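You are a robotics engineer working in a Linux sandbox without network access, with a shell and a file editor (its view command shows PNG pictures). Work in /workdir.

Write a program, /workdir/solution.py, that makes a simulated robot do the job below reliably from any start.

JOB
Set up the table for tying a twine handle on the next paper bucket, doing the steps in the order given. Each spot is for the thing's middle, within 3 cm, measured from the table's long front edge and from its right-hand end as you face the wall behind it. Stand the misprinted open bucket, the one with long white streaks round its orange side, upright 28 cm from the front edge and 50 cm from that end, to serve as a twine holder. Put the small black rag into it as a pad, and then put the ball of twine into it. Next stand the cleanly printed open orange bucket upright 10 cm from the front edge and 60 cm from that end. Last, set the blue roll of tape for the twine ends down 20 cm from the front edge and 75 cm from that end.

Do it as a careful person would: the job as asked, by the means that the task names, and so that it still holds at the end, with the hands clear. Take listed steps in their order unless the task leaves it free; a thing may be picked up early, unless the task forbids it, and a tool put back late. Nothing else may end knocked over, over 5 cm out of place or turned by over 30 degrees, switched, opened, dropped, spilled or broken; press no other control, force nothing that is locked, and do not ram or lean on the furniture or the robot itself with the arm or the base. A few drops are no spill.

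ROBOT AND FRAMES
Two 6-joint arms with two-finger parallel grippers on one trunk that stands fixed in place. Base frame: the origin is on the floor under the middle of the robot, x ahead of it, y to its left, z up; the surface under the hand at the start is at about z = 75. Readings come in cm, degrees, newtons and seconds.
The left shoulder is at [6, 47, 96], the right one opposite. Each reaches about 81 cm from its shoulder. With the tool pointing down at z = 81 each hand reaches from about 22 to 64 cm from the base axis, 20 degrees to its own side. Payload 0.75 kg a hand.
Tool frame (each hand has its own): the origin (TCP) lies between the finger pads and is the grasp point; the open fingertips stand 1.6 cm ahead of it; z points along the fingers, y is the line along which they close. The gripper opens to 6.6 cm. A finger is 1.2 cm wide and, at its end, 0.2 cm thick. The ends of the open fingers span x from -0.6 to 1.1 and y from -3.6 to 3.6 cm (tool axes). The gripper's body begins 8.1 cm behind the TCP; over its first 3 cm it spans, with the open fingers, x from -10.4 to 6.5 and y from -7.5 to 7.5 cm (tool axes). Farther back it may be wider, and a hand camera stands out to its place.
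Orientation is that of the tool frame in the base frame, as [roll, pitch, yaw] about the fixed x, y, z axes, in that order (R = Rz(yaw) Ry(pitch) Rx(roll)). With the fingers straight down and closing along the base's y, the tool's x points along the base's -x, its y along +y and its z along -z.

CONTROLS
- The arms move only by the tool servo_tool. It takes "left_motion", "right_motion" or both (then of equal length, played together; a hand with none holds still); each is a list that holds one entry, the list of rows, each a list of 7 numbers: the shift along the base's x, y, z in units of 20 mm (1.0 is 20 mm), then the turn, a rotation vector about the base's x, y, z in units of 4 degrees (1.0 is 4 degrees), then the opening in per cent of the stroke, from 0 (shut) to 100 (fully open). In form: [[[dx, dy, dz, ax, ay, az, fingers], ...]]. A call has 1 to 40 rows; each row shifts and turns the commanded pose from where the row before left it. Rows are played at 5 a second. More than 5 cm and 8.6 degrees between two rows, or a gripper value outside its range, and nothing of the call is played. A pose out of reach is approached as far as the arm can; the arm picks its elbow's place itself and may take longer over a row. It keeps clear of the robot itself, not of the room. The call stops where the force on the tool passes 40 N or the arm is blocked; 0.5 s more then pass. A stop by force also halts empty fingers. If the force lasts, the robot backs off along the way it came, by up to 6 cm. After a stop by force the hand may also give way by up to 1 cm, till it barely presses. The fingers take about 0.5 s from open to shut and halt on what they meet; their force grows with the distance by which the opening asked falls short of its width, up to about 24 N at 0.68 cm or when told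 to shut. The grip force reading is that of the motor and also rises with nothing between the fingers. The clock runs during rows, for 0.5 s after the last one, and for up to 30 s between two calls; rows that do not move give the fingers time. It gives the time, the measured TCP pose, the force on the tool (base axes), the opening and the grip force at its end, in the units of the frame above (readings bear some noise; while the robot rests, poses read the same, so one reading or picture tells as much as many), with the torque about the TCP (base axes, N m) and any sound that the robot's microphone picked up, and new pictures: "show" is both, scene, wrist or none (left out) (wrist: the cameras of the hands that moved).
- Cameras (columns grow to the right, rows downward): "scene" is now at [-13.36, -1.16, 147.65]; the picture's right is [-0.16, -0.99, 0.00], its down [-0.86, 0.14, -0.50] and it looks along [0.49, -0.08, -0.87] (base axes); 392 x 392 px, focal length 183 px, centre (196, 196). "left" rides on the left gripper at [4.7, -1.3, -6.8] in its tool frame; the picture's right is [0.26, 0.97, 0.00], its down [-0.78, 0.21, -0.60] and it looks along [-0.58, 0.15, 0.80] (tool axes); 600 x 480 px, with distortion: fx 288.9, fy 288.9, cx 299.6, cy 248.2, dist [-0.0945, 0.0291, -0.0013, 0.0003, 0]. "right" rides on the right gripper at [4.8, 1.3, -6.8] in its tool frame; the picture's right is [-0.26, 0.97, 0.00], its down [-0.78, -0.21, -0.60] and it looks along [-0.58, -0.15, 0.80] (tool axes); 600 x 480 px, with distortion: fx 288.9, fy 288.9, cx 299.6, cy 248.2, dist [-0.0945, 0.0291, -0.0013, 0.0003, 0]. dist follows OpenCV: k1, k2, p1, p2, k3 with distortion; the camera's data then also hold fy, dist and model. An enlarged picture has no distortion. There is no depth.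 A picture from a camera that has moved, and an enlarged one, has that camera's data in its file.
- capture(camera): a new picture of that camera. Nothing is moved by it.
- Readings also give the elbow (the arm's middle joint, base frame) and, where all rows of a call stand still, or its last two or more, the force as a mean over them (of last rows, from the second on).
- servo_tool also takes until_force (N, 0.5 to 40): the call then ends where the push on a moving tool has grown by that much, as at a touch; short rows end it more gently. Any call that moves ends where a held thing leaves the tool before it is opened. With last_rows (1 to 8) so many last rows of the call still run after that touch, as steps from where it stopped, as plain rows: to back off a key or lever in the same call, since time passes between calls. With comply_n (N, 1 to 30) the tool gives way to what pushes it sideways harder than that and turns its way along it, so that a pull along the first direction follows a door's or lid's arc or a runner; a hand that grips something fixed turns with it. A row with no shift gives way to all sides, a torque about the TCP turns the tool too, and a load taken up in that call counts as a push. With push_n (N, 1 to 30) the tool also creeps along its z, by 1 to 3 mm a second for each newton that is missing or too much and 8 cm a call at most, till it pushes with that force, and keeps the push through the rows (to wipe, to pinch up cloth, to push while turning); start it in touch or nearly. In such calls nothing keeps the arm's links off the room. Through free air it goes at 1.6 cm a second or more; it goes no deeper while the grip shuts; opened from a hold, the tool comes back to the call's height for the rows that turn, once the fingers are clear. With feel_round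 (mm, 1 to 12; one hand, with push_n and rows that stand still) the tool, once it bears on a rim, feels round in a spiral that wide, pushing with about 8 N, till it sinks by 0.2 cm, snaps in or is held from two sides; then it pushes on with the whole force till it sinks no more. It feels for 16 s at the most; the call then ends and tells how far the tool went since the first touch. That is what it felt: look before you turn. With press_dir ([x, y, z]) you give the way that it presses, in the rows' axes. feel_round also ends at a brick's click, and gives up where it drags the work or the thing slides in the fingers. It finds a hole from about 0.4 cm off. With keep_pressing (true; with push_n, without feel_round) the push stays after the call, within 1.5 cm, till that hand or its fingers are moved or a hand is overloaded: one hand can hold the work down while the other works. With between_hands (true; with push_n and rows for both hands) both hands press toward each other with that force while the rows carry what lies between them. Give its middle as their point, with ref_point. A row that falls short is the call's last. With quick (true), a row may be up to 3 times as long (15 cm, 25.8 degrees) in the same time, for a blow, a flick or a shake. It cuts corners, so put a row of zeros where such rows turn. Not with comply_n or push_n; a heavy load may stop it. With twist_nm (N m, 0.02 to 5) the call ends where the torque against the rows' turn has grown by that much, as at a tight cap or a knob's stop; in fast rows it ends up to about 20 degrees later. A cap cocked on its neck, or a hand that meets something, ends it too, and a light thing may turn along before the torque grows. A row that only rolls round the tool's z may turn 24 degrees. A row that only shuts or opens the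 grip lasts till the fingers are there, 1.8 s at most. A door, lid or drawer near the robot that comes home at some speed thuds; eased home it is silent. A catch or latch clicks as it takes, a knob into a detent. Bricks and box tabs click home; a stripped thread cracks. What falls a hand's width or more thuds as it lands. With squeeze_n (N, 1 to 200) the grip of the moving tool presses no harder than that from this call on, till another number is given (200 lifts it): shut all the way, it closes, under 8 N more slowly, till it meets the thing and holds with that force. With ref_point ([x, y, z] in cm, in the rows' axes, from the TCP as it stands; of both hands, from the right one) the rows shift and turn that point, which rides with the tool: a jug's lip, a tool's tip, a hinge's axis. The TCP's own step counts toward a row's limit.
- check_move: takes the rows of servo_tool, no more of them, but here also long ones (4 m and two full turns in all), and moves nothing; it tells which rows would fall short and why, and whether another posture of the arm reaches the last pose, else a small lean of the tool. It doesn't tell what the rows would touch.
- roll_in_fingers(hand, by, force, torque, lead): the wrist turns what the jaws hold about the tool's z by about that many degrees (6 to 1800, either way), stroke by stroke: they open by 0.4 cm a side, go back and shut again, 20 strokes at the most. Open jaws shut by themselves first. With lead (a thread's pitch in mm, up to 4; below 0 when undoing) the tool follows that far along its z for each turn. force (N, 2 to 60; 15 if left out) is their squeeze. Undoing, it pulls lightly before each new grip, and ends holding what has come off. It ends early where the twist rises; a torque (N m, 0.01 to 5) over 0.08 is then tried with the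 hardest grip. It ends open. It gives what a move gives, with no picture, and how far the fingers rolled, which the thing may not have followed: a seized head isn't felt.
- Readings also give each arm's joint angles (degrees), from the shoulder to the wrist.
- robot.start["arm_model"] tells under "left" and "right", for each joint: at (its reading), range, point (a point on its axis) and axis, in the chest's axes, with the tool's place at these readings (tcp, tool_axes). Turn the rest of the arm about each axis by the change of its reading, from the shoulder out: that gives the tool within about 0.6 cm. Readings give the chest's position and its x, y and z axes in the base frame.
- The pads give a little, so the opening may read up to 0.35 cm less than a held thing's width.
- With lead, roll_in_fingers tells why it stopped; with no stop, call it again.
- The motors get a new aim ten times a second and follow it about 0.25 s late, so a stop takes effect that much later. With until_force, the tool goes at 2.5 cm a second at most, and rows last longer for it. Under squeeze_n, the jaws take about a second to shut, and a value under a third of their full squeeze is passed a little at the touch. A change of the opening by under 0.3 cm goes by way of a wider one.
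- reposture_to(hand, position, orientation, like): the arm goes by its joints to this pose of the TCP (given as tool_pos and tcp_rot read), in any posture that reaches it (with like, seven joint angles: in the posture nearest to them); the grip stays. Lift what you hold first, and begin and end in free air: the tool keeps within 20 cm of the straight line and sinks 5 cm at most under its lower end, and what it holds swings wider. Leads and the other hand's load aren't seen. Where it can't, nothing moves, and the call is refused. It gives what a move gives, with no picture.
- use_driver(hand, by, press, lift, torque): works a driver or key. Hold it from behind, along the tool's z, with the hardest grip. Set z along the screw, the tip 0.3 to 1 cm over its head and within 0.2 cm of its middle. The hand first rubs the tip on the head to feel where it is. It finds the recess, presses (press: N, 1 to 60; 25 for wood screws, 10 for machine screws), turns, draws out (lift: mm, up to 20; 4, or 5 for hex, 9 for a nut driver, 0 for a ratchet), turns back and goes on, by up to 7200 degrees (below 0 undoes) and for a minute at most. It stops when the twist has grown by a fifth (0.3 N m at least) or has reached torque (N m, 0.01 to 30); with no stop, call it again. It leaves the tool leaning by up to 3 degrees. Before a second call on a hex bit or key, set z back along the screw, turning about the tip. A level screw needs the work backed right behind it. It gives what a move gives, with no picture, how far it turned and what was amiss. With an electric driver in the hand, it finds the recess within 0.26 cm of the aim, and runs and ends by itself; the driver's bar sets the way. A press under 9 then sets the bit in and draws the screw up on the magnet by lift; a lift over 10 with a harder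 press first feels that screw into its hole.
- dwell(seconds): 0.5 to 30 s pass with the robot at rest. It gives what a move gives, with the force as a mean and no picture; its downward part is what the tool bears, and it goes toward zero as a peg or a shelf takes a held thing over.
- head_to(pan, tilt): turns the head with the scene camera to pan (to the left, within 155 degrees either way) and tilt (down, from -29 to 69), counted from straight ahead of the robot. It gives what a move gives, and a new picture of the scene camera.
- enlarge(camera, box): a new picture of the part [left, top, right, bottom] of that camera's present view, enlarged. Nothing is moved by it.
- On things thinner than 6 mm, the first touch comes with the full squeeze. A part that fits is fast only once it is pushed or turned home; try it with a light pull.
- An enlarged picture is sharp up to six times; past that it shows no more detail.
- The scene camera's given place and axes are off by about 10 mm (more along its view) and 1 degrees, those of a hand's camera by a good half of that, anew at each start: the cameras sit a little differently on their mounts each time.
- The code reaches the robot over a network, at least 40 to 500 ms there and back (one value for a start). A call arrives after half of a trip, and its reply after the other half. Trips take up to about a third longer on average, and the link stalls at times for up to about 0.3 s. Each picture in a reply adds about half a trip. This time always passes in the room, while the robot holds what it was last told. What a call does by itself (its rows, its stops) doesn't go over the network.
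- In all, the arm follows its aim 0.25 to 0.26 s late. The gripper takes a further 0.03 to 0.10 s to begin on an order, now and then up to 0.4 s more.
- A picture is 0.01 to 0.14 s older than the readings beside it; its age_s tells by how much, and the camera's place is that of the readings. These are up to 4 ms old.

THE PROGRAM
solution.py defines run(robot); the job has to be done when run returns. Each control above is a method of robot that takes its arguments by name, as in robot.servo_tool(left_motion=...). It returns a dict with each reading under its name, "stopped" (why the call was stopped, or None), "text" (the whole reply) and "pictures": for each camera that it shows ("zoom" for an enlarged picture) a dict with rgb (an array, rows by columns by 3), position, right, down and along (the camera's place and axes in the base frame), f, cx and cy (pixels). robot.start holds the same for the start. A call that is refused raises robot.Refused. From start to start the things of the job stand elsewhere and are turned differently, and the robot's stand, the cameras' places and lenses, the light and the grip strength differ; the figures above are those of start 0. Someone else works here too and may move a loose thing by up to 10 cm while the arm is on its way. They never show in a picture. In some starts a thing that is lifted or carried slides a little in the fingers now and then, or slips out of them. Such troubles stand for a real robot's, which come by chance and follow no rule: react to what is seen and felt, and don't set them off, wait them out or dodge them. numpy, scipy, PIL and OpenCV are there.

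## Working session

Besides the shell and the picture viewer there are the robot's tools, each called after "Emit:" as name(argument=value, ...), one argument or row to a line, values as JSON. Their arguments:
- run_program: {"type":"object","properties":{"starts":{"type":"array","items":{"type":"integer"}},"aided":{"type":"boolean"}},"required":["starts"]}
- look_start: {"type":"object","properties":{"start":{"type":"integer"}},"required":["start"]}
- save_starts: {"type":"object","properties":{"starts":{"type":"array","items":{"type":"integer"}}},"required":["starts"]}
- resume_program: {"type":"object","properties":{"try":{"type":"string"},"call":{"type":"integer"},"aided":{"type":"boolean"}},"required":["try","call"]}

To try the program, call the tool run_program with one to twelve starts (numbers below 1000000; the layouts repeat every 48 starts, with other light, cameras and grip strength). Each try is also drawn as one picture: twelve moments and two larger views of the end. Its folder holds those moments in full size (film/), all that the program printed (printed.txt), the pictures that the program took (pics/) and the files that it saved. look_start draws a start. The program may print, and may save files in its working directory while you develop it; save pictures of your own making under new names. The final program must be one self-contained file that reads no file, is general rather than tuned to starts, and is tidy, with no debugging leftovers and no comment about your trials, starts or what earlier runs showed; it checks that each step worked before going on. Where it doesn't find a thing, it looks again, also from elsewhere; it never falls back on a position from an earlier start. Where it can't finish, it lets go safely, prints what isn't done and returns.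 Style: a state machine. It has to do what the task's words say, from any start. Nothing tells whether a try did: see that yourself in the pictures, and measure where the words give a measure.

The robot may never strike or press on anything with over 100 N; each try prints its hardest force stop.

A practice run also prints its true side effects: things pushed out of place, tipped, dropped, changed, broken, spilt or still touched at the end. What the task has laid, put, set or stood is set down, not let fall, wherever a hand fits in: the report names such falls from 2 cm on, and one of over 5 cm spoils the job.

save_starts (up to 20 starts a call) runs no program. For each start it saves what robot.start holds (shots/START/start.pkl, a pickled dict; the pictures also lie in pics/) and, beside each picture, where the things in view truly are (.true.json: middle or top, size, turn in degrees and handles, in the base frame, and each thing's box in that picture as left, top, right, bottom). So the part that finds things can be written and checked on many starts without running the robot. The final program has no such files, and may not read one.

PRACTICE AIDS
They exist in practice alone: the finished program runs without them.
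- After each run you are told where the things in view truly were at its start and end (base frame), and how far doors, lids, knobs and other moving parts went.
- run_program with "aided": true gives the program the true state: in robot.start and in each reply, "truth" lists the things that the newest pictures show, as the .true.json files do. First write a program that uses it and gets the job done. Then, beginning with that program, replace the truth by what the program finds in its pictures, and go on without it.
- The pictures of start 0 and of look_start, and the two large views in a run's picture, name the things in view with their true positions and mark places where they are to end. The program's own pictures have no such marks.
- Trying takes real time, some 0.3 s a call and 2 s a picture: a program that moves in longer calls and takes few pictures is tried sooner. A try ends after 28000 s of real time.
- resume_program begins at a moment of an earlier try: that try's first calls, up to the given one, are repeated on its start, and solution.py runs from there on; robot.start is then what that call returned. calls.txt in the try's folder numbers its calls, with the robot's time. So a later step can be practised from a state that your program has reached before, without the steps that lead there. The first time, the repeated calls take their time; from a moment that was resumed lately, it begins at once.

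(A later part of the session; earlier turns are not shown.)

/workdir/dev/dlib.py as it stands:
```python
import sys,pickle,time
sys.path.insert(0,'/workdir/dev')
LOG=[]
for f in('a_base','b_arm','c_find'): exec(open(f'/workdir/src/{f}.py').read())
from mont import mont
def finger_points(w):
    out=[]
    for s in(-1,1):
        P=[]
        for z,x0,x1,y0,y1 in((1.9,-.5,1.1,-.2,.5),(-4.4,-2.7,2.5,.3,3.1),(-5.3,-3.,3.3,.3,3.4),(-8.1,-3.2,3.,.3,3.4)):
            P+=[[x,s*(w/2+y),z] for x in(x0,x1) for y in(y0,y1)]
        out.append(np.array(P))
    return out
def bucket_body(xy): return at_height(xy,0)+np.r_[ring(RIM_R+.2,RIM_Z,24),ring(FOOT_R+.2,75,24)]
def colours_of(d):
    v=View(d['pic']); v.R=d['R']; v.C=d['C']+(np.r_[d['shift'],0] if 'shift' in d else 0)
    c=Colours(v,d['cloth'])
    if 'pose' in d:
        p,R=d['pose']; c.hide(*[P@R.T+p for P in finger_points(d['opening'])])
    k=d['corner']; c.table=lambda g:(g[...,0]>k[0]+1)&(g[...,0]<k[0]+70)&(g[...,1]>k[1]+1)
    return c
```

View /workdir/start0/pics/000_scene.png

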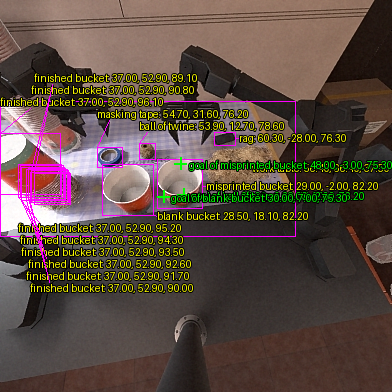

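```bash
cd /workdir; cat dev/e8.py; cat dev/mkdata.py; cat dev/t14.py; cat dev/tab.py; python3 dev/tab.py | head -60; ls runs/009_start0 runs/009_start0/pics; cat runs/009_start0/printed.txt | cut -c1-220 | head -120
```

```text
def run(robot):
    x=X(robot); L=x.L; Rh=x.R
    def Y(a): return turn(np.radians(a)*UP)@DOWN
    L.go([26,36,112],Y(0),speed=4); L.look()
    Rh.go([30,-40,108],Y(-90),speed=4); Rh.look()
    x.call('head_to',pan=5,tilt=50)
    v=View(x.log[-1]['pictures']['scene'])
    def zoom(P):
        u=v.project(P); lo=u.min(0); hi=u.max(0); c=(lo+hi)/2; h=(hi-lo).max()/2
        b=np.clip(np.r_[c-h,c+h],0,392).round().astype(int).tolist(); print(b)
        x.call('enlarge',camera='scene',box=b)
    zoom(np.array([[22,-40,75],[22,40,75],[75,-45,75],[75,45,75.]]))
    zoom(np.array([[25,35,75],[25,65,75],[50,35,105],[30,60,105.]]))
    for n in('misprinted bucket','blank bucket'):
        c=np.array(x.truth[n]['centre']); zoom(np.r_[ring(10,7,12),ring(10,-7,12)]+c)
    x.save()
import sys,pickle,glob,json
sys.path.insert(0,'/workdir/dev'); exec(open('/workdir/src/a_base.py').read()); exec(open('/workdir/src/b_arm.py').read())
from common import truth0
def nominal(side):
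    k=1 if side=='left' else -1
    return (Rotation.from_matrix([[0.256*k,0.967,0],[-0.7755,0.205*k,-0.597],[-0.577,0.153*k,0.802]]).as_matrix(),np.array([4.75,-1.25*k,-6.77]))
def read(r,s): return np.array(r[s+'_tool_pos']),Rotation.from_euler('xyz',r[s+'_tcp_rot'],degrees=True).as_matrix()
def process(log,tag,T=None):
    out=[];T=dict(T or {});last=log[0];err={s:PoseError(s) for s in SHOULDER};mount={};col={};offs={}
    for n,r in enumerate(log):
        for t in (r.get('truth') or [])[::-1]: T[t['name']]=t
        if 'left_tool_pos' in r: last=r
        c=T['work table']['centre']; corner=np.array([c[0]-36.05,c[1]-119.6]); phase=-(corner+[.76,.78])
        for cam,pic in (r.get('pictures') or {}).items():
            v=View(pic); d=dict(tag=f'{tag}_{n}_{cam}',cam=cam,truth=dict(T),corner=corner,pic=pic,readings={k:x for k,x in last.items() if k not in('pictures','truth','text','arm_model')})
            if cam in SHOULDER:
                if cam not in mount: mount[cam]=fit_mount(pic,nominal(cam)) or nominal(cam)
                m=mount[cam]; p,R=err[cam].to_true(*read(last,cam)); v.R=m[0]@R.T; v.C=p+R@m[1]
                f=fit_cloth(v,err[cam].weights is None)
                if f:
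                    R2=v.R.T@m[0]; p2=v.C-R2@m[1]
                    s=wrap(f[0]-phase+(p2-p)[:2],CHECK)-(p2-p)[:2]; v.C=v.C+np.r_[s,0]; p2=p2+np.r_[s,0]
                    if n==0: offs[cam]=(p2-p)[:2]
                    err[cam].add(read(last,cam),(p2,R2),max(1,800/f[1])); p,R=p2,R2; col[cam]=v.cloth_colour
                d.update(pose=(p,R),mount=m,opening=last[cam+'_gripper_width'])
            elif cam=='zoom':
                f=fit_cloth(v,True)
                if f: col[cam]=v.cloth_colour; d['shift']=wrap(f[0]-phase,CHECK)
            else: continue
            d.update(R=v.R,C=v.C,fitted=bool(f),cloth=col.get(cam)); out.append(d)
    print(tag,'hand difference',(offs['left']-offs['right']).round(2),[ (d['shift'].round(1) if 'shift' in d else None) for d in out if d['cam']=='zoom'])
    return out
if __name__=='__main__':
    D=[]
    for i in range(32): D+=process([pickle.load(open(f'/workdir/shots/{i}/start.pkl','rb'))],f's{i}',truth0(i))
    for d in sorted(glob.glob('/workdir/runs/010_*'))+['/workdir/runs/008_start0','/workdir/runs/009_start0']:
        D+=process(pickle.load(open(d+'/log.pkl','rb'))[0],d.split('/')[-1])
    pickle.dump(D,open('/workdir/dev/data.pkl','wb')); print(len(D))
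exec(open('/workdir/dev/dlib.py').read())
D=pickle.load(open('/workdir/dev/data.pkl','rb'))
k=sys.argv[1]
for d in D:
    if d['cloth'] is None: continue
    c=colours_of(d); T=d['truth']
    if d['cam']=='zoom':
        if d['fitted']: v0=View(d['pic']); corr=(v0.R.T@d['R'],d['C']+np.r_[d['shift'],0]-v0.C)
        else: c.view.R=c.view.R@corr[0]; c.view.C=c.view.C+corr[1]
    LOG.clear()
    if k=='streak':
        r=[]
        for n,o in(('misprinted bucket','blank bucket'),('blank bucket','misprinted bucket')):
            if n not in T: r.append(None); continue
            p=np.array(T[n]['centre'][:2]); cc=c
            if o in T and norm(T[o]['centre'][:2]-c.view.C[:2])<norm(p-c.view.C[:2]): cc=c.behind([bucket_body(T[o]['centre'])])
            s=streakiness(cc,p); r.append(s and round(float(s),2))
        if any(r): print(d['tag'],r)
    if k=='corner' and d['cam']=='right' and (d['tag'][0]=='s' or d['tag'][:3]=='010'):
        r=find_corner(c); print(d['tag'],r if r is None else (r-d['corner']).round(1),np.round(LOG,2).tolist())
    if k=='stack' and d['cam']!='right'and (d['tag'][0]=='s' or d['tag'][:3]=='010'):
        r=find_stack(c,((25,-50),(65,70))); print(d['tag'],[(q-d['corner']-[16.65,106.1]).round(1) for q in r],np.round(LOG,2))
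import json,pickle,glob,sys
import numpy as np
for i in range(48):
    try: s=pickle.load(open(f'shots/{i}/start.pkl','rb'))
    except: continue
    T={}
    for c in ['scene','left','right']:
        for t in json.load(open(f'shots/{i}/pics/000_{c}.true.json'))['things']: T.setdefault(t['name'],t)
    o=f'{i:2d} '
    for n in ['work table','misprinted bucket','blank bucket','ball of twine','rag','masking tape','finished bucket','twine length']:
        t=T.get(n)
        o+=f"{n[:4]}:({t['centre'][0]:5.1f},{t['centre'][1]:5.1f}) " if t else f'{n[:4]}: none '
        if n=='work table': o+=f"y{t['yaw']} "
    print(o, s['head pan, tilt'], s['left_tool_pos'], s['right_tool_pos'], set(T)-{'work table','misprinted bucket','blank bucket','ball of twine','rag','masking tape','finished bucket','twine length'})
    if len(sys.argv)>1: print('    ',[ (T[n]['size'],T[n]['yaw'],T[n]['tilt']) for n in ['work table','misprinted bucket','blank bucket','ball of twine','masking tape']],T['rag']['corners'],T['rag']['top_z'])
 0 work:( 56.4, 66.4) y-90.0 misp:( 29.0, -2.0) blan:( 28.5, 18.1) ball:( 53.9, 12.7) rag:( 60.3,-28.0) mask:( 54.7, 31.6) fini:( 37.0, 52.9) twin:( 35.1,-16.6)  [-9.0, 60.0] [35.21, 22.65, 108.04] [28.31, -6.11, 107.88] set()
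 1 work:( 56.4, 66.4) y-90.0 misp:( 29.0, -2.0) blan:( 31.5, 18.2) ball:( 53.7, 12.3) rag:( 60.3,-28.0) mask:( 55.4, 29.9) fini: none twin:( 35.1,-16.6)  [-9.2, 48.2] [31.02, 17.2, 108.04] [28.29, -6.24, 107.93] set()
 2 work:( 56.4, 71.4) y-90.0 misp:( 30.7,  1.2) blan:( 32.6, 23.8) ball:( 51.1, 17.9) rag:( 60.3,-23.0) mask:( 53.0, 35.3) fini:( 37.0, 57.9) twin: none  [-3.2, 60.7] [38.62, 32.42, 107.99] [28.99, -1.8, 107.8] set()
 3 work:( 61.4, 61.4) y-90.0 misp:( 34.0, -7.0) blan:( 33.3, 13.3) ball:( 58.2,  8.9) rag:( 65.3,-33.0) mask:( 54.5, 23.8) fini:( 42.0, 47.9) twin:( 40.1,-21.6)  [-12.6, 44.2] [31.24, 16.59, 108.01] [27.11, -10.24, 108.0] set()
 4 work:( 56.4, 61.4) y-90.0 misp:( 29.0, -7.0) blan:( 34.4, 13.3) ball:( 51.3,  8.1) rag:( 60.3,-33.0) mask:( 55.4, 24.9) fini:( 37.0, 47.9) twin:( 35.1,-21.6)  [-13.8, 57.0] [31.59, 16.05, 108.0] [25.99, -12.76, 108.0] set()
 5 work:( 56.4, 71.4) y-90.0 misp:( 29.0,  3.0) blan:( 31.8, 24.7) ball:( 50.3, 20.3) rag:( 60.3,-23.0) mask:( 51.2, 33.9) fini:( 37.0, 57.9) twin:( 35.1,-11.6)  [-8.0, 58.7] [31.31, 27.78, 112.57] [28.99, -1.44, 107.76] set()
 6 work:( 61.4, 61.4) y-90.0 misp:( 34.0, -7.0) blan:( 33.8, 13.4) ball:( 58.5,  9.4) rag:( 65.3,-33.0) mask:( 57.3, 26.0) fini: none twin:( 40.1,-21.6)  [-13.3, 44.9] [26.33, 12.09, 107.96] [27.09, -10.36, 107.94] set()
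 7 work:( 56.4, 61.4) y-90.0 misp:( 29.0, -7.0) blan:( 28.8, 12.0) ball:( 48.9,  7.2) rag:( 60.3,-33.0) mask:( 53.3, 25.5) fini: none twin:( 35.1,-21.6)  [-11.8, 58.8] [26.67, 11.53, 110.03] [26.07, -12.66, 108.03] set()
 8 work:( 61.4, 61.4) y-90.0 misp:( 35.8, -6.8) blan:( 37.1, 14.9) ball:( 57.7, 10.0) rag:( 65.3,-33.0) mask:( 59.7, 23.4) fini: none twin:( 40.1,-21.6)  [-11.6, 54.7] [26.95, 10.68, 107.89] [26.86, -11.01, 107.95] set()
 9 work:( 56.4, 66.4) y-90.0 misp:( 29.0, -2.0) blan:( 31.6, 18.2) ball:( 52.0, 12.1) rag:( 60.3,-28.0) mask:( 54.9, 27.8) fini:( 37.0, 52.9) twin: none  [-9.0, 55.4] [33.95, 24.59, 110.45] [28.56, -5.07, 110.02] set()
10 work:( 56.4, 66.4) y-90.0 misp:( 29.0, -2.0) blan:( 31.6, 18.2) ball:( 50.2, 13.0) rag:( 60.3,-28.0) mask:( 53.8, 25.5) fini:( 37.0, 52.9) twin: none  [-8.7, 50.3] [34.98, 23.01, 108.05] [27.13, -10.25, 110.76] set()
11 work:( 56.4, 66.4) y-90.0 misp:( 29.0, -2.0) blan:( 29.6, 20.0) ball:( 52.2, 15.1) rag:( 60.3,-28.0) mask:( 52.9, 30.3) fini: none twin:( 35.1,-16.6)  [-10.2, 62.6] [30.47, 18.13, 111.22] [28.62, -4.57, 107.91] set()
12 work:( 61.4, 71.4) y-90.0 misp:( 34.9,  3.4) blan:( 35.3, 25.2) ball:( 57.0, 20.4) rag:( 65.3,-23.0) mask:( 58.3, 34.2) fini:( 42.0, 57.9) twin:( 38.2,-19.3)  [-1.4, 49.0] [31.86, 27.19, 113.1] [28.12, -7.18, 110.89] set()
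13 work:( 56.4, 66.4) y-90.0 misp:( 29.0, -2.0) blan:( 29.4, 18.7) ball:( 53.8, 15.2) rag:( 60.3,-28.0) mask:( 57.6, 29.8) fini:( 37.0, 52.9) twin:( 35.1,-16.6)  [-11.5, 57.5] [34.93, 23.07, 108.0] [28.04, -7.2, 107.82] set()
14 work:( 56.4, 66.4) y-90.0 misp:( 29.0, -2.0) blan:( 32.9, 18.2) ball:( 50.4, 13.6) rag:( 60.3,-28.0) mask:( 54.0, 28.4) fini: none twin:( 35.1,-16.6)  [-8.3, 53.0] [30.98, 17.22, 107.96] [27.52, -9.17, 107.88] set()
15 work:( 56.4, 66.4) y-90.0 misp:( 29.0, -2.0) blan:( 32.4, 17.1) ball:( 51.0, 14.7) rag:( 60.3,-28.0) mask:( 51.3, 29.2) fini:( 37.0, 52.9) twin: none  [-11.9, 58.3] [33.31, 25.37, 108.09] [28.44, -5.76, 107.83] set()
16 work:( 61.4, 61.4) y-90.0 misp:( 38.3, -6.5) blan:( 40.0, 14.0) ball:( 58.5,  9.4) rag:( 65.3,-33.0) mask:( 63.0, 26.2) fini:( 42.0, 47.9) twin:( 40.1,-21.6)  [-15.4, 49.1] [26.41, 11.99, 107.99] [26.67, -11.48, 111.52] set()
17 work:( 56.4, 66.4) y-90.0 misp:( 29.0, -2.0) blan:( 31.6, 18.2) ball:( 49.5, 12.2) rag:( 60.3,-28.0) mask:( 53.1, 27.2) fini: none twin:( 35.1,-16.6)  [-9.9, 50.3] [30.28, 18.47, 110.24] [27.7, -8.56, 107.94] set()
18 work:( 56.4, 66.4) y-90.0 misp:( 29.0, -2.0) blan:( 31.6, 18.2) ball:( 52.2, 14.7) rag:( 60.3,-28.0) mask:( 54.7, 30.0) fini:( 37.0, 52.9) twin:( 35.1,-16.6)  [-9.7, 61.1] [35.07, 22.79, 108.03] [27.29, -9.78, 107.99] set()
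19 work:( 61.4, 61.4) y-90.0 misp:( 34.0, -7.0) blan:( 35.5, 15.0) ball:( 54.9,  9.6) rag:( 65.3,-33.0) mask:( 56.7, 23.9) fini:( 42.0, 47.9) twin:( 40.1,-21.6)  [-13.2, 57.5] [31.36, 16.5, 107.98] [26.48, -11.74, 107.98] set()
20 work:( 56.4, 66.4) y-90.0 misp:( 30.9, -2.6) blan:( 29.2, 18.4) ball:( 50.8, 13.6) rag:( 60.3,-28.0) mask:( 52.2, 31.3) fini: none twin:( 35.1,-16.6)  [-10.8, 50.1] [30.59, 17.91, 112.89] [28.13, -7.12, 107.85] set()
21 work:( 56.4, 71.4) y-90.0 misp:( 29.0,  3.0) blan:( 30.6, 24.3) ball:( 48.8, 18.4) rag:( 60.3,-23.0) mask:( 50.4, 33.1) fini: none twin:( 35.1,-11.6)  [-5.0, 52.6] [27.97, 21.73, 114.16] [28.58, -4.79, 107.88] set()
22 work:( 56.4, 66.4) y-90.0 misp:( 29.0, -2.0) blan:( 28.9, 19.9) ball:( 53.0, 14.0) rag:( 60.3,-28.0) mask:( 56.8, 29.8) fini:( 37.0, 52.9) twin:( 35.1,-16.6)  [-6.4, 60.4] [29.9, 19.09, 112.7] [27.48, -9.26, 112.11] set()
23 work:( 56.4, 71.4) y-90.0 misp:( 33.6,  3.0) blan:( 29.1, 23.4) ball:( 49.8, 18.3) rag:( 60.3,-23.0) mask:( 45.9, 31.1) fini:( 37.0, 57.9) twin:( 35.1,-11.6)  [-6.5, 56.8] [33.65, 24.88, 108.08] [28.62, -4.6, 110.4] set()
24 work:( 56.4, 71.4) y-90.0 misp:( 30.9,  2.6) blan:( 33.0, 22.9) ball:( 49.6, 17.2) rag:( 60.3,-23.0) mask:( 52.7, 30.2) fini:( 37.0, 57.9) twin:( 35.1,-11.6)  [-4.4, 46.0] [32.18, 26.76, 110.14] [28.79, -3.68, 107.78] set()
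25 work:( 61.4, 71.4) y-90.0 misp:( 34.0,  3.0) blan:( 34.8, 23.2) ball:( 57.0, 19.0) rag:( 65.3,-23.0) mask:( 60.7, 32.3) fini: none twin:( 40.1,-11.6)  [-5.9, 44.7] [29.76, 19.32, 111.52] [28.61, -4.79, 107.81] set()
26 work:( 56.4, 71.4) y-90.0 misp:( 29.0,  3.0) blan:( 31.6, 23.2) ball:( 50.0, 17.2) rag:( 60.3,-23.0) mask:( 53.9, 32.5) fini:( 37.0, 57.9) twin:( 35.1,-11.6)  [-4.0, 55.5] [33.12, 25.61, 111.51] [28.97, -1.64, 107.88] set()
27 work:( 61.4, 61.4) y-90.0 misp:( 37.9, -8.9) blan:( 37.2, 13.7) ball:( 57.0,  9.0) rag:( 65.3,-33.0) mask:( 57.5, 28.2) fini: none twin:( 40.1,-21.6)  [-12.0, 55.1] [31.08, 17.02, 112.81] [31.75, -15.79, 108.08] set()
28 work:( 56.4, 71.4) y-90.0 misp:( 29.0,  3.0) blan:( 31.6, 25.7) ball:( 49.9, 19.7) rag:( 60.3,-23.0) mask:( 53.4, 38.2) fini: none twin:( 35.1,-11.6)  [-3.3, 44.0] [29.32, 19.9, 112.62] [28.93, -1.8, 107.79] set()
29 work:( 56.4, 66.4) y-90.0 misp:( 29.5, -3.6) blan:( 34.3, 17.7) ball:( 52.3, 13.3) rag:( 60.3,-28.0) mask:( 55.5, 32.5) fini: none twin:( 35.1,-16.6)  [-9.5, 51.6] [26.03, 12.8, 107.93] [27.82, -8.22, 107.89] set()
30 work:( 56.4, 71.4) y-90.0 misp:( 29.0,  3.0) blan:( 33.5, 22.1) ball:( 53.3, 19.8) rag:( 60.3,-23.0) mask:( 54.7, 32.6) fini:( 37.0, 57.9) twin:( 35.1,-11.6)  [-9.6, 62.1] [32.68, 26.16, 108.11] [28.56, -4.83, 107.89] set()
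31 work:( 56.4, 61.4) y-90.0 misp:( 29.0, -7.0) blan:( 31.6, 13.2) ball:( 50.3,  7.4) rag:( 60.3,-33.0) mask:( 53.3, 25.0) fini: none twin:( 35.1,-21.6)  [-12.3, 55.6] [26.39, 12.12, 108.04] [27.71, -8.64, 107.89] set()
runs/009_start0:
calls.txt
film
film.png
log.pkl
pics
printed.txt
solution.py

runs/009_start0/pics:
000_left.json
000_left.png
000_right.json
000_right.png
000_scene.json
000_scene.png
004_right.json
004_right.png
006_right.json
006_right.png
010_right.json
010_right.png
012_right.json
012_right.png
014_right.json
014_right.png
016_right.json
016_right.png
020_right.json
020_right.png
022_right.json
022_right.png
025_right.json
025_right.png
028_right.json
028_right.png
030_right.json
030_right.png
030_scene.json
030_scene.png
031_zoom.json
031_zoom.png
032_right.json
032_right.png
032_scene.json
032_scene.png
033_zoom.json
033_zoom.png
034_right.json
034_right.png
034_scene.json
034_scene.png
035_right.json
035_right.png
035_scene.json
035_scene.png
036_right.json
036_right.png
036_scene.json
036_scene.png
037_right.json
037_right.png
037_scene.json
037_scene.png
038_zoom.json
038_zoom.png
042_left.json
042_left.png
045_left.json
045_left.png
049_left.json
049_left.png
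051_left.json
051_left.png
051_scene.json
051_scene.png
052_left.json
052_left.png
052_scene.json
052_scene.png
053_left.json
053_left.png
053_scene.json
053_scene.png
054_left.json
054_left.png
054_scene.json
054_scene.png
055_left.json
055_left.png
055_scene.json
055_scene.png
059_left.json
059_left.png
061_left.json
061_left.png
065_left.json
065_left.png
067_left.json
067_left.png
069_left.json
069_left.png
071_left.json
071_left.png
074_left.json
074_left.png
077_left.json
077_left.png
080_left.json
080_left.png
081_left.json
081_left.png
083_left.json
083_left.png
084_left.json
084_left.png
087_left.json
087_left.png
087_scene.json
087_scene.png
[ 4.86095783 -1.46414881 -7.13405795]
  look left innov [-0.02 -0.7  -0.07] [ 0.  -3.3 -6.3] err [-0.02 -0.7  -0.07] [ 0.  -3.3 -6.3] area 1984
[ 4.62252792  1.28115056 -6.74368587]
  look right innov [-0.23 -0.11  0.15] [ 2.2  4.2 -3.9] err [-0.23 -0.11  0.15] [ 2.2  4.2 -3.9] area 2132
1 left true [ 30.32  29.62 109.92] lag [ 0.33 -0.36 -0.08] [ 0.3  0.2 -0.2] F [10.5, -9.5, 5.9] w 6.59 0.2 None t 3.5 []
2 right true [25.32 -9.59 97.07] lag [ 0.11 -0.2  -0.33] [-1.   0.2 -0. ] F [8.0, 17.1, 2.0] w 4.59 0.0 None t 5.4 []
  look right innov [-0.12  0.03  0.06] [ 0.1  0.  -0.2] err [-0.42 -0.09  0.07] [ 2.4  4.2 -6.1] area 892
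4 right true [25.15 -9.54 93.36] lag [-0.05 -0.14  0.98] [ 0.7 -0.8 -0.3] F [2.1, 3.7, 7.2] w 4.59 0.1 None t 7.4 []
  look right innov [ 0.   -0.04 -0.08] [ 0.1  0.2 -0.1] err [-0.32 -0.18 -0.02] [ 2.4  4.3 -6.6] area 867
6 right true [25.11 -9.51 88.28] lag [-0.11 -0.11  0.89] [ 0.8 -0.9  0.1] F [1.0, 3.3, 7.2] w 4.59 0.0 None t 9.8 []
7 right true [25.18 -9.35 87.37] lag [-0.17 -0.06  0.86] [ 0.9 -0.8  0.2] F [1.7, 3.0, 6.7] w 4.59 0.1 None t 11.0 []
8 right true [25.18 -9.38 87.21] lag [-0.17 -0.09  0.7 ] [ 0.7 -0.7  0.1] F [-2.4, -6.0, 3.0] w 0.0 17.1 None t 12.7 []
    misprinted bucket {'centre': [28.7, -2.1, 82.3], 'yaw': -88.0, 'tilt': 1, 'foot_top_z': [74.9, 89.6]}
9 right true [24.86 -9.93 88.93] lag [-0.39 -0.68 -1.07] [-1.5  0.3  0.1] F [-0.4, 0.8, -9.3] w 0.0 17.3 None t 14.6 []
10 right true [41.95 -9.46 89.69] lag [-0.62 -0.29  0.3 ] [-0.3 -0.4  0.4] F [-15.4, -16.6, -3.6] w 0.0 17.2 None t 17.9 []
    misprinted bucket {'centre': [47.4, -3.6, 84.5], 'yaw': -105.0, 'tilt': 1, 'foot_top_z': [77.2, 91.8]}
11 right true [42.28 -9.27 87.66] lag [-0.28 -0.1   0.77] [ 0.1 -0.9  0.1] F [2.6, 4.8, 6.5] w 0.0 17.3 None t 20.2 []
    misprinted bucket {'centre': [47.8, -3.3, 82.6], 'yaw': -105.0, 'tilt': 0, 'foot_top_z': [75.4, 89.8]}
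12 right true [42.31 -9.27 87.58] lag [-0.26 -0.1   0.69] [ 0.1 -0.9  0.1] F [0.9, 1.2, 6.0] w 4.02 0.1 None t 22.0 []
13 right true [42.2  -9.46 93.88] lag [-0.28 -0.38 -2.01] [-1.9  1.   0.2] F [-1.9, -2.1, -9.4] w 4.02 0.2 None t 23.8 []
    misprinted bucket {'centre': [47.8, -3.4, 82.2], 'yaw': -105.0, 'tilt': 0, 'foot_top_z': [75.0, 89.4]}
[-0.25181885  0.96777439  0.        ]
14 right true [ 57.78 -31.4   95.2 ] lag [-0.38 -0.04  0.  ] [-0.3  2.3  0.4] F [-24.8, -1.3, -4.4] w 6.59 0.1 None t 29.0 []
  look right innov [ 0.13 -0.16 -0.09] [ 0.2 -0.1 -0. ] err [ 0.46 -0.29  0.84] [ 4.6  2.1 -5. ] area 1301
16 right true [ 60.32 -31.48  84.28] lag [-0.84 -0.15  0.08] [-0.6  2.6  0.7] F [-24.3, -2.7, 2.4] w 6.59 0.1 None t 31.4 []
  look right innov [0.07 0.01 0.02] [ 0.1  0.1 -0.1] err [ 0.66 -0.36  0.84] [ 4.4  2.2 -5.9] area 590
18 right true [ 60.85 -31.59  77.77] lag [-0.31 -0.25  0.56] [-0.4  1.7  0.7] F [5.5, 0.1, 4.6] w 6.59 0.0 None t 34.2 []
  no cloth
20 right true [ 60.79 -31.51  77.07] lag [-0.7  -0.38  0.43] [-0.4  2.3  0.4] F [-29.5, -5.9, 11.4] w 6.59 0.0 None t 35.8 []
21 right true [ 61.27 -31.43  77.11] lag [-0.6  -0.42  0.33] [-0.3  2.2  0.4] F [-29.5, -4.3, 7.6] w 6.59 0.1 None t 37.0 []
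    rag {'centre': [60.3, -28.0, 76.3], 'corners': [[63.8, -32.5, 76.5], [61.4, -22.7, 76.4], [56.2, -23.6, 76.0], [58.9, -33.7, 75.9]], 'top_z': 77.7}
22 right true [ 61.3  -31.26  76.95] lag [-0.57 -0.25  0.17] [-0.   2.2  0.5] F [-9.3, -1.7, 6.0] w 1.08 21.7 None t 39.5 []
    rag {'centre': [60.6, -28.1, 76.6], 'corners': [[62.1, -33.1, 78.1], [61.8, -22.9, 76.3], [56.3, -24.4, 76.0], [60.9, -33.4, 78.1]], 'top_z': 78.9}
23 right true [ 58.34 -31.11  96.67] lag [-0.17 -0.22 -2.16] [-0.2  4.5  0.3] F [-4.1, -0.9, -9.4] w 1.08 20.7 None t 43.6 []
    rag {'centre': [57.8, -28.1, 95.8], 'corners': [[59.2, -32.9, 97.8], [59.2, -23.0, 95.2], [54.4, -24.3, 95.0], [58.1, -33.3, 97.8]], 'top_z': 98.7}
25 right true [48.67 -6.08 96.92] lag [-0.22 -0.26 -0.09] [-1.4  2.3 -0.3] F [-13.2, -14.0, -3.4] w 0.97 19.2 None t 47.3 []
    rag {'centre': [47.3, -4.4, 94.6], 'corners': [[50.4, -6.9, 96.4], [46.0, 0.1, 91.9], [43.2, -4.1, 91.4], [49.5, -7.9, 97.1]], 'top_z': 99.6}
27 right true [48.75 -6.01 90.33] lag [-0.13 -0.19  0.32] [-1.1  1.7 -0.5] F [4.1, 3.1, 4.9] w 0.97 19.3 None t 50.5 []
    rag {'centre': [47.4, -4.3, 88.0], 'corners': [[50.5, -6.8, 89.8], [46.1, 0.2, 85.3], [43.3, -4.0, 84.7], [50.2, -7.9, 89.7]], 'top_z': 93.0}
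28 right true [48.69 -5.93 85.54] lag [-0.18 -0.13  0.52] [-1.   1.7 -0.3] F [5.4, 4.9, 6.6] w 0.97 19.4 None t 52.9 []
    rag {'centre': [47.3, -4.2, 83.2], 'corners': [[50.4, -6.7, 85.1], [46.0, 0.3, 80.6], [43.3, -3.9, 80.0], [50.1, -7.8, 85.0]], 'top_z': 88.2}
    misprinted bucket {'centre': [47.8, -3.4, 82.2], 'yaw': -105.0, 'tilt': 0, 'foot_top_z': [75.0, 89.4]}
29 right true [48.68 -5.95 85.45] lag [-0.19 -0.15  0.44] [-1.1  1.7  0. ] F [0.8, 0.4, 4.8] w 3.97 0.0 None t 54.8 []
    rag {'centre': [49.3, -4.9, 77.3], 'corners': [[54.8, -4.5, 79.3], [46.2, -0.1, 76.5], [43.1, -5.7, 76.7], [51.3, -9.7, 79.1]], 'top_z': 79.7}
30 right true [48.55 -5.87 96.44] lag [-0.19 -0.19 -1.57] [-2.6  2.9  0. ] F [-11.6, -11.0, -9.5] w 3.97 0.1 None t 57.2 []
    misprinted bucket {'centre': [47.8, -3.8, 82.2], 'yaw': -108.0, 'tilt': 0, 'foot_top_z': [75.0, 89.4]}
    rag {'centre': [49.3, -5.1, 77.3], 'corners': [[54.8, -4.8, 79.3], [46.3, -0.2, 76.6], [43.1, -5.8, 76.7], [51.2, -9.9, 79.1]], 'top_z': 79.7}
32 right true [ 35.12 -34.74 105.12] lag [0.11 0.26 0.09] [0.9 0.7 0.5] F [14.2, 6.9, 4.2] w 3.97 0.0 None t 62.8 []
33 left true [ 50.22  14.93 100.21] lag [-0.26  0.1  -0.04] [-0.4  0.8  0. ] F [-21.0, 14.0, -8.2] w 6.59 0.0 None t 65.9 []
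  look left innov [ 0.09  0.46 -0.03] [ 0.1 -0.9 -0.2] err [-0.09 -0.6   0.03] [ 0.8 -4.4 -6.1] area 2448
35 left true [53.17 13.18 88.28] lag [-0.31  0.35  0.04] [-0.2  1.2 -0.1] F [-17.1, 12.1, 0.8] w 6.59 0.0 None t 68.6 []
  look left innov [ 0.01  0.15 -0.12] [-0.1 -0.3 -0.1] err [-0.1  -0.6  -0.09] [ 0.7 -4.4 -6.6] area 1559
37 left true [53.26 13.16 82.59] lag [-0.22  0.33  0.34] [-0.6  0.6 -0.2] F [-0.9, -0.3, 3.9] w 6.59 0.1 None t 71.3 []
38 left true [53.45 13.02 81.96] lag [-0.24  0.54  0.03] [-0.6  0.8  0.2] F [-20.1, 14.4, 2.2] w 6.59 0.1 None t 72.4 []
39 left true [53.47 12.87 82.12] lag [-0.24  0.6  -0.11] [-0.5  0.9  0.2] F [-20.6, 15.0, 1.0] w 6.59 0.1 None t 73.5 []
40 left true [53.43 12.81 82.11] lag [-0.28  0.54 -0.12] [-0.4  1.2  0.2] F [-6.7, 5.3, 2.6] w 5.18 19.9 None t 75.3 []
    ball of twine {'centre': [53.7, 12.6, 78.7], 'yaw': 126.0, 'tilt': 1, 'foot_top_z': [75.0, 82.3]}
41 left true [51.69 14.32 97.32] lag [-0.06  0.02 -2.92] [ 1.   3.5 -0.1] F [0.9, -1.5, -8.8] w 5.18 19.6 None t 79.0 []
    ball of twine {'centre': [51.8, 14.2, 93.8], 'yaw': 126.0, 'tilt': 3, 'foot_top_z': [89.9, 97.7]}
42 left true [46.84 -1.96 97.85] lag [-0.14  0.42 -0.6 ] [ 0.2  1.  -0. ] F [-18.1, 20.3, -6.3] w 5.18 20.0 None t 81.6 []
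    ball of twine {'centre': [47.7, -3.0, 94.6], 'yaw': 145.0, 'tilt': 17, 'foot_top_z': [89.6, 99.5]}
43 left true [46.96 -2.1  89.38] lag [-0.01  0.28 -0.08] [-0.3  0.5 -0.1] F [2.5, -3.9, 4.9] w 5.18 19.8 None t 84.6 []
    ball of twine {'centre': [47.8, -3.2, 86.1], 'yaw': 146.0, 'tilt': 18, 'foot_top_z': [81.1, 91.1]}
    rag {'centre': [49.3, -5.1, 77.3], 'corners': [[54.8, -4.8, 79.3], [46.3, -0.2, 76.6], [43.1, -5.8, 76.7], [51.2, -9.9, 79.1]], 'top_z': 79.7}
44 left true [46.98 -2.08 89.22] lag [ 0.01  0.3  -0.24] [-0.1  0.4 -0.2] F [4.4, -4.5, 4.9] w 6.59 0.1 None t 86.6 []
    ball of twine {'centre': [50.2, -1.1, 80.4], 'yaw': 145.0, 'tilt': 53, 'foot_top_z': [75.1, 85.7]}
    rag {'centre': [49.3, -4.8, 77.0], 'corners': [[54.8, -3.7, 78.1], [46.5, 0.1, 76.1], [43.0, -5.5, 76.8], [51.9, -9.5, 78.4]], 'top_z': 79.2}
45 left true [45.32 -0.24 98.42] lag [ 0.26  0.11 -3.02] [ 1.7  2.1 -0.1] F [8.9, -8.5, -4.2] w 6.59 0.1 None t 89.5 []
    ball of twine {'centre': [50.2, -1.1, 80.4], 'yaw': 145.0, 'tilt': 53, 'foot_top_z': [75.1, 85.7]}
46 left true [ 32.22  21.87 101.43] lag [ 0.22 -0.13 -0.56] [ 0.9  0.5 -0.5] F [10.1, -10.0, 0.7] w 6.59 0.1 None t 93.0 []
47 left true [23.7  24.69 97.38] lag [ 0.3   0.05 -0.02] [1.5 0.1 0.1] F [10.1, -9.9, 2.1] w 4.59 0.1 None t 95.1 []
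  no cloth
49 left true [23.46 24.88 93.31] lag [0.05 0.24 0.9 ] [ 0.2 -0.8  0.2] F [-0.4, -0.2, 7.1] w 4.59 0.1 None t 97.1 []
  look left innov [-0.24 -0.19  0.08] [-0.7 -0.   0. ] err [-0.21 -0.78  0.06] [-1.2 -3.5 -7.2] area 296
51 left true [23.4  24.71 88.14] lag [0.   0.08 0.72] [ 0.  -0.7  0. ] F [0.6, -0.6, 6.7] w 4.59 0.0 None t 99.8 []
52 left true [23.37 24.72 87.36] lag [-0.02  0.16  0.69] [ 0.  -0.7  0. ] F [1.0, -1.3, 8.0] w 4.59 0.0 None t 100.9 []
53 left true [23.41 24.73 87.2 ] lag [0.02 0.17 0.52] [ 0.2 -0.9  0. ] F [-1.1, 3.4, 4.2] w 0.0 18.9 None t 102.7 []
    blank bucket {'centre': [35.9, 14.9, 82.2], 'yaw': -1.0, 'tilt': 0, 'foot_top_z': [75.0, 89.4]}
54 left true [23.2  25.09 89.74] lag [-0.23  0.51 -0.41] [ 1.7  0.4 -0. ] F [0.1, -0.7, -9.9] w 0.0 18.4 None t 104.5 []
55 left true [26.05 14.4  89.71] lag [-0.    0.51  0.3 ] [ 0.4 -0.7  0.7] F [-6.6, 12.3, -2.2] w 0.0 18.7 None t 107.1 []
    blank bucket {'centre': [35.9, 14.9, 82.2], 'yaw': -1.0, 'tilt': 0, 'foot_top_z': [75.0, 89.4]}
56 left true [26.13 14.06 87.66] lag [0.08 0.18 0.75] [ 0.  -0.7  0.5] F [0.5, -1.7, 5.4] w 0.0 18.9 None t 109.1 []
    blank bucket {'centre': [36.6, 15.0, 82.2], 'yaw': -1.0, 'tilt': 0, 'foot_top_z': [75.0, 89.4]}
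57 left true [26.11 14.09 87.47] lag [0.06 0.21 0.56] [ 0.2 -0.7  0.1] F [-1.8, 3.8, 2.8] w 4.0 0.1 None t 111.0 []
58 left true [26.02 14.29 94.87] lag [-0.1   0.38 -1.01] [2.1 0.7 0.1] F [1.7, -1.5, -8.4] w 4.0 0.2 None t 112.8 []
    blank bucket {'centre': [37.2, 14.7, 82.2], 'yaw': 2.0, 'tilt': 0, 'foot_top_z': [75.0, 89.4]}
59 left true [50.   33.1  95.22] lag [-0.23  0.08  0.22] [ 0.6  0.  -0.1] F [-18.1, 4.5, -4.3] w 4.59 0.0 None t 116.4 []
  look left innov [-0.11  0.14  0.06] [-0.3  0.1 -0.2] err [ 0.   -0.23 -0.01] [ 0.7 -3.3 -6.9] area 481
61 left true [50.18 33.19 83.58] lag [-0.05  0.18  0.57] [ 0.5 -0.5 -0.1] F [2.9, -1.8, 5.5] w 4.59 0.1 None t 118.9 []
  no cloth
63 left true [50.26 33.14 77.65] lag [0.04 0.14 0.64] [ 0.5 -0.5 -0.2] F [2.3, -1.6, 5.9] w 4.59 0.0 None t 121.5 []
64 left true [50.22 33.16 76.99] lag [0.04 0.29 0.63] [ 0.5 -0.5 -0.2] F [2.7, -2.0, 5.8] w 4.59 0.1 None t 122.7 []
65 left true [50.19 33.18 76.91] lag [0.01 0.31 0.55] [ 0.5 -0.4  0.2] F [5.4, -1.5, 7.6] w 1.78 23.9 None t 124.4 []
    masking tape {'centre': [54.6, 31.6, 76.3], 'yaw': 104.0, 'tilt': 1, 'foot_top_z': [75.0, 77.6]}
66 left true [49.2  33.5  78.56] lag [-0.99  0.59 -1.76] [1.5 2.3 0.2] F [3.1, 0.1, -10.2] w 1.78 24.0 None t 126.3 []
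    masking tape {'centre': [53.6, 31.9, 77.8], 'yaw': 104.0, 'tilt': 1, 'foot_top_z': [76.4, 79.3]}
67 left true [36.14 25.27 78.17] lag [-0.43  0.7  -0.8 ] [1.8 1.3 0.1] F [12.6, -7.7, -8.9] w 1.78 24.0 None t 129.6 []
    masking tape {'centre': [39.8, 22.3, 77.4], 'yaw': 85.0, 'tilt': 1, 'foot_top_z': [76.1, 78.8]}
68 left true [36.5  24.84 77.17] lag [-0.06  0.27  0.66] [ 0.6 -0.5  0.1] F [3.5, -1.5, 6.2] w 1.78 23.3 None t 131.6 []
    masking tape {'centre': [40.2, 21.8, 76.6], 'yaw': 85.0, 'tilt': 1, 'foot_top_z': [75.2, 78.1]}
69 left true [36.49 24.86 77.12] lag [-0.07  0.3   0.61] [ 0.7 -0.6  0.1] F [2.4, 0.1, 5.8] w 4.56 0.0 None t 133.5 []
70 left true [36.4  25.01 95.52] lag [-0.26  0.3  -0.97] [1.9 1.1 0. ] F [1.8, -1.2, -9.9] w 4.56 0.0 None t 136.0 []
    masking tape {'centre': [40.2, 21.9, 76.2], 'yaw': 85.0, 'tilt': 0, 'foot_top_z': [75.0, 77.5]}
```

```bash
cd /workdir; P=runs/009_start0/pics; python3 dev/mont.py dev/m1.png 4 400 $P/000_right.png $P/000_left.png $P/004_right.png $P/010_right.png $P/016_right.png $P/022_right.png $P/030_right.png $P/032_right.png $P/037_right.png $P/045_left.png $P/051_left.png $P/052_left.png $P/053_left.png $P/055_left.png $P/077_left.png $P/083_left.png; cat dev/mont.py
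```

```text
import sys,cv2,numpy as np
def mont(files,out,cols,w=None):
    ims=[cv2.imread(f) if isinstance(f,str) else f for f in files]
    if w: ims=[cv2.resize(i,(w,int(round(i.shape[0]*w/i.shape[1]))),interpolation=cv2.INTER_CUBIC if w>i.shape[1] else cv2.INTER_AREA) for i in ims]
    H=max(i.shape[0] for i in ims);W=max(i.shape[1] for i in ims)
    rows=(len(ims)+cols-1)//cols
    o=np.zeros((H*rows,W*cols,3),np.uint8)
    for k,i in enumerate(ims): o[k//cols*H:k//cols*H+i.shape[0],k%cols*W:k%cols*W+i.shape[1]]=i
    cv2.imwrite(out,o)
if __name__=='__main__':
    mont(sys.argv[4:],sys.argv[1],int(sys.argv[2]),int(sys.argv[3]) or None)
```

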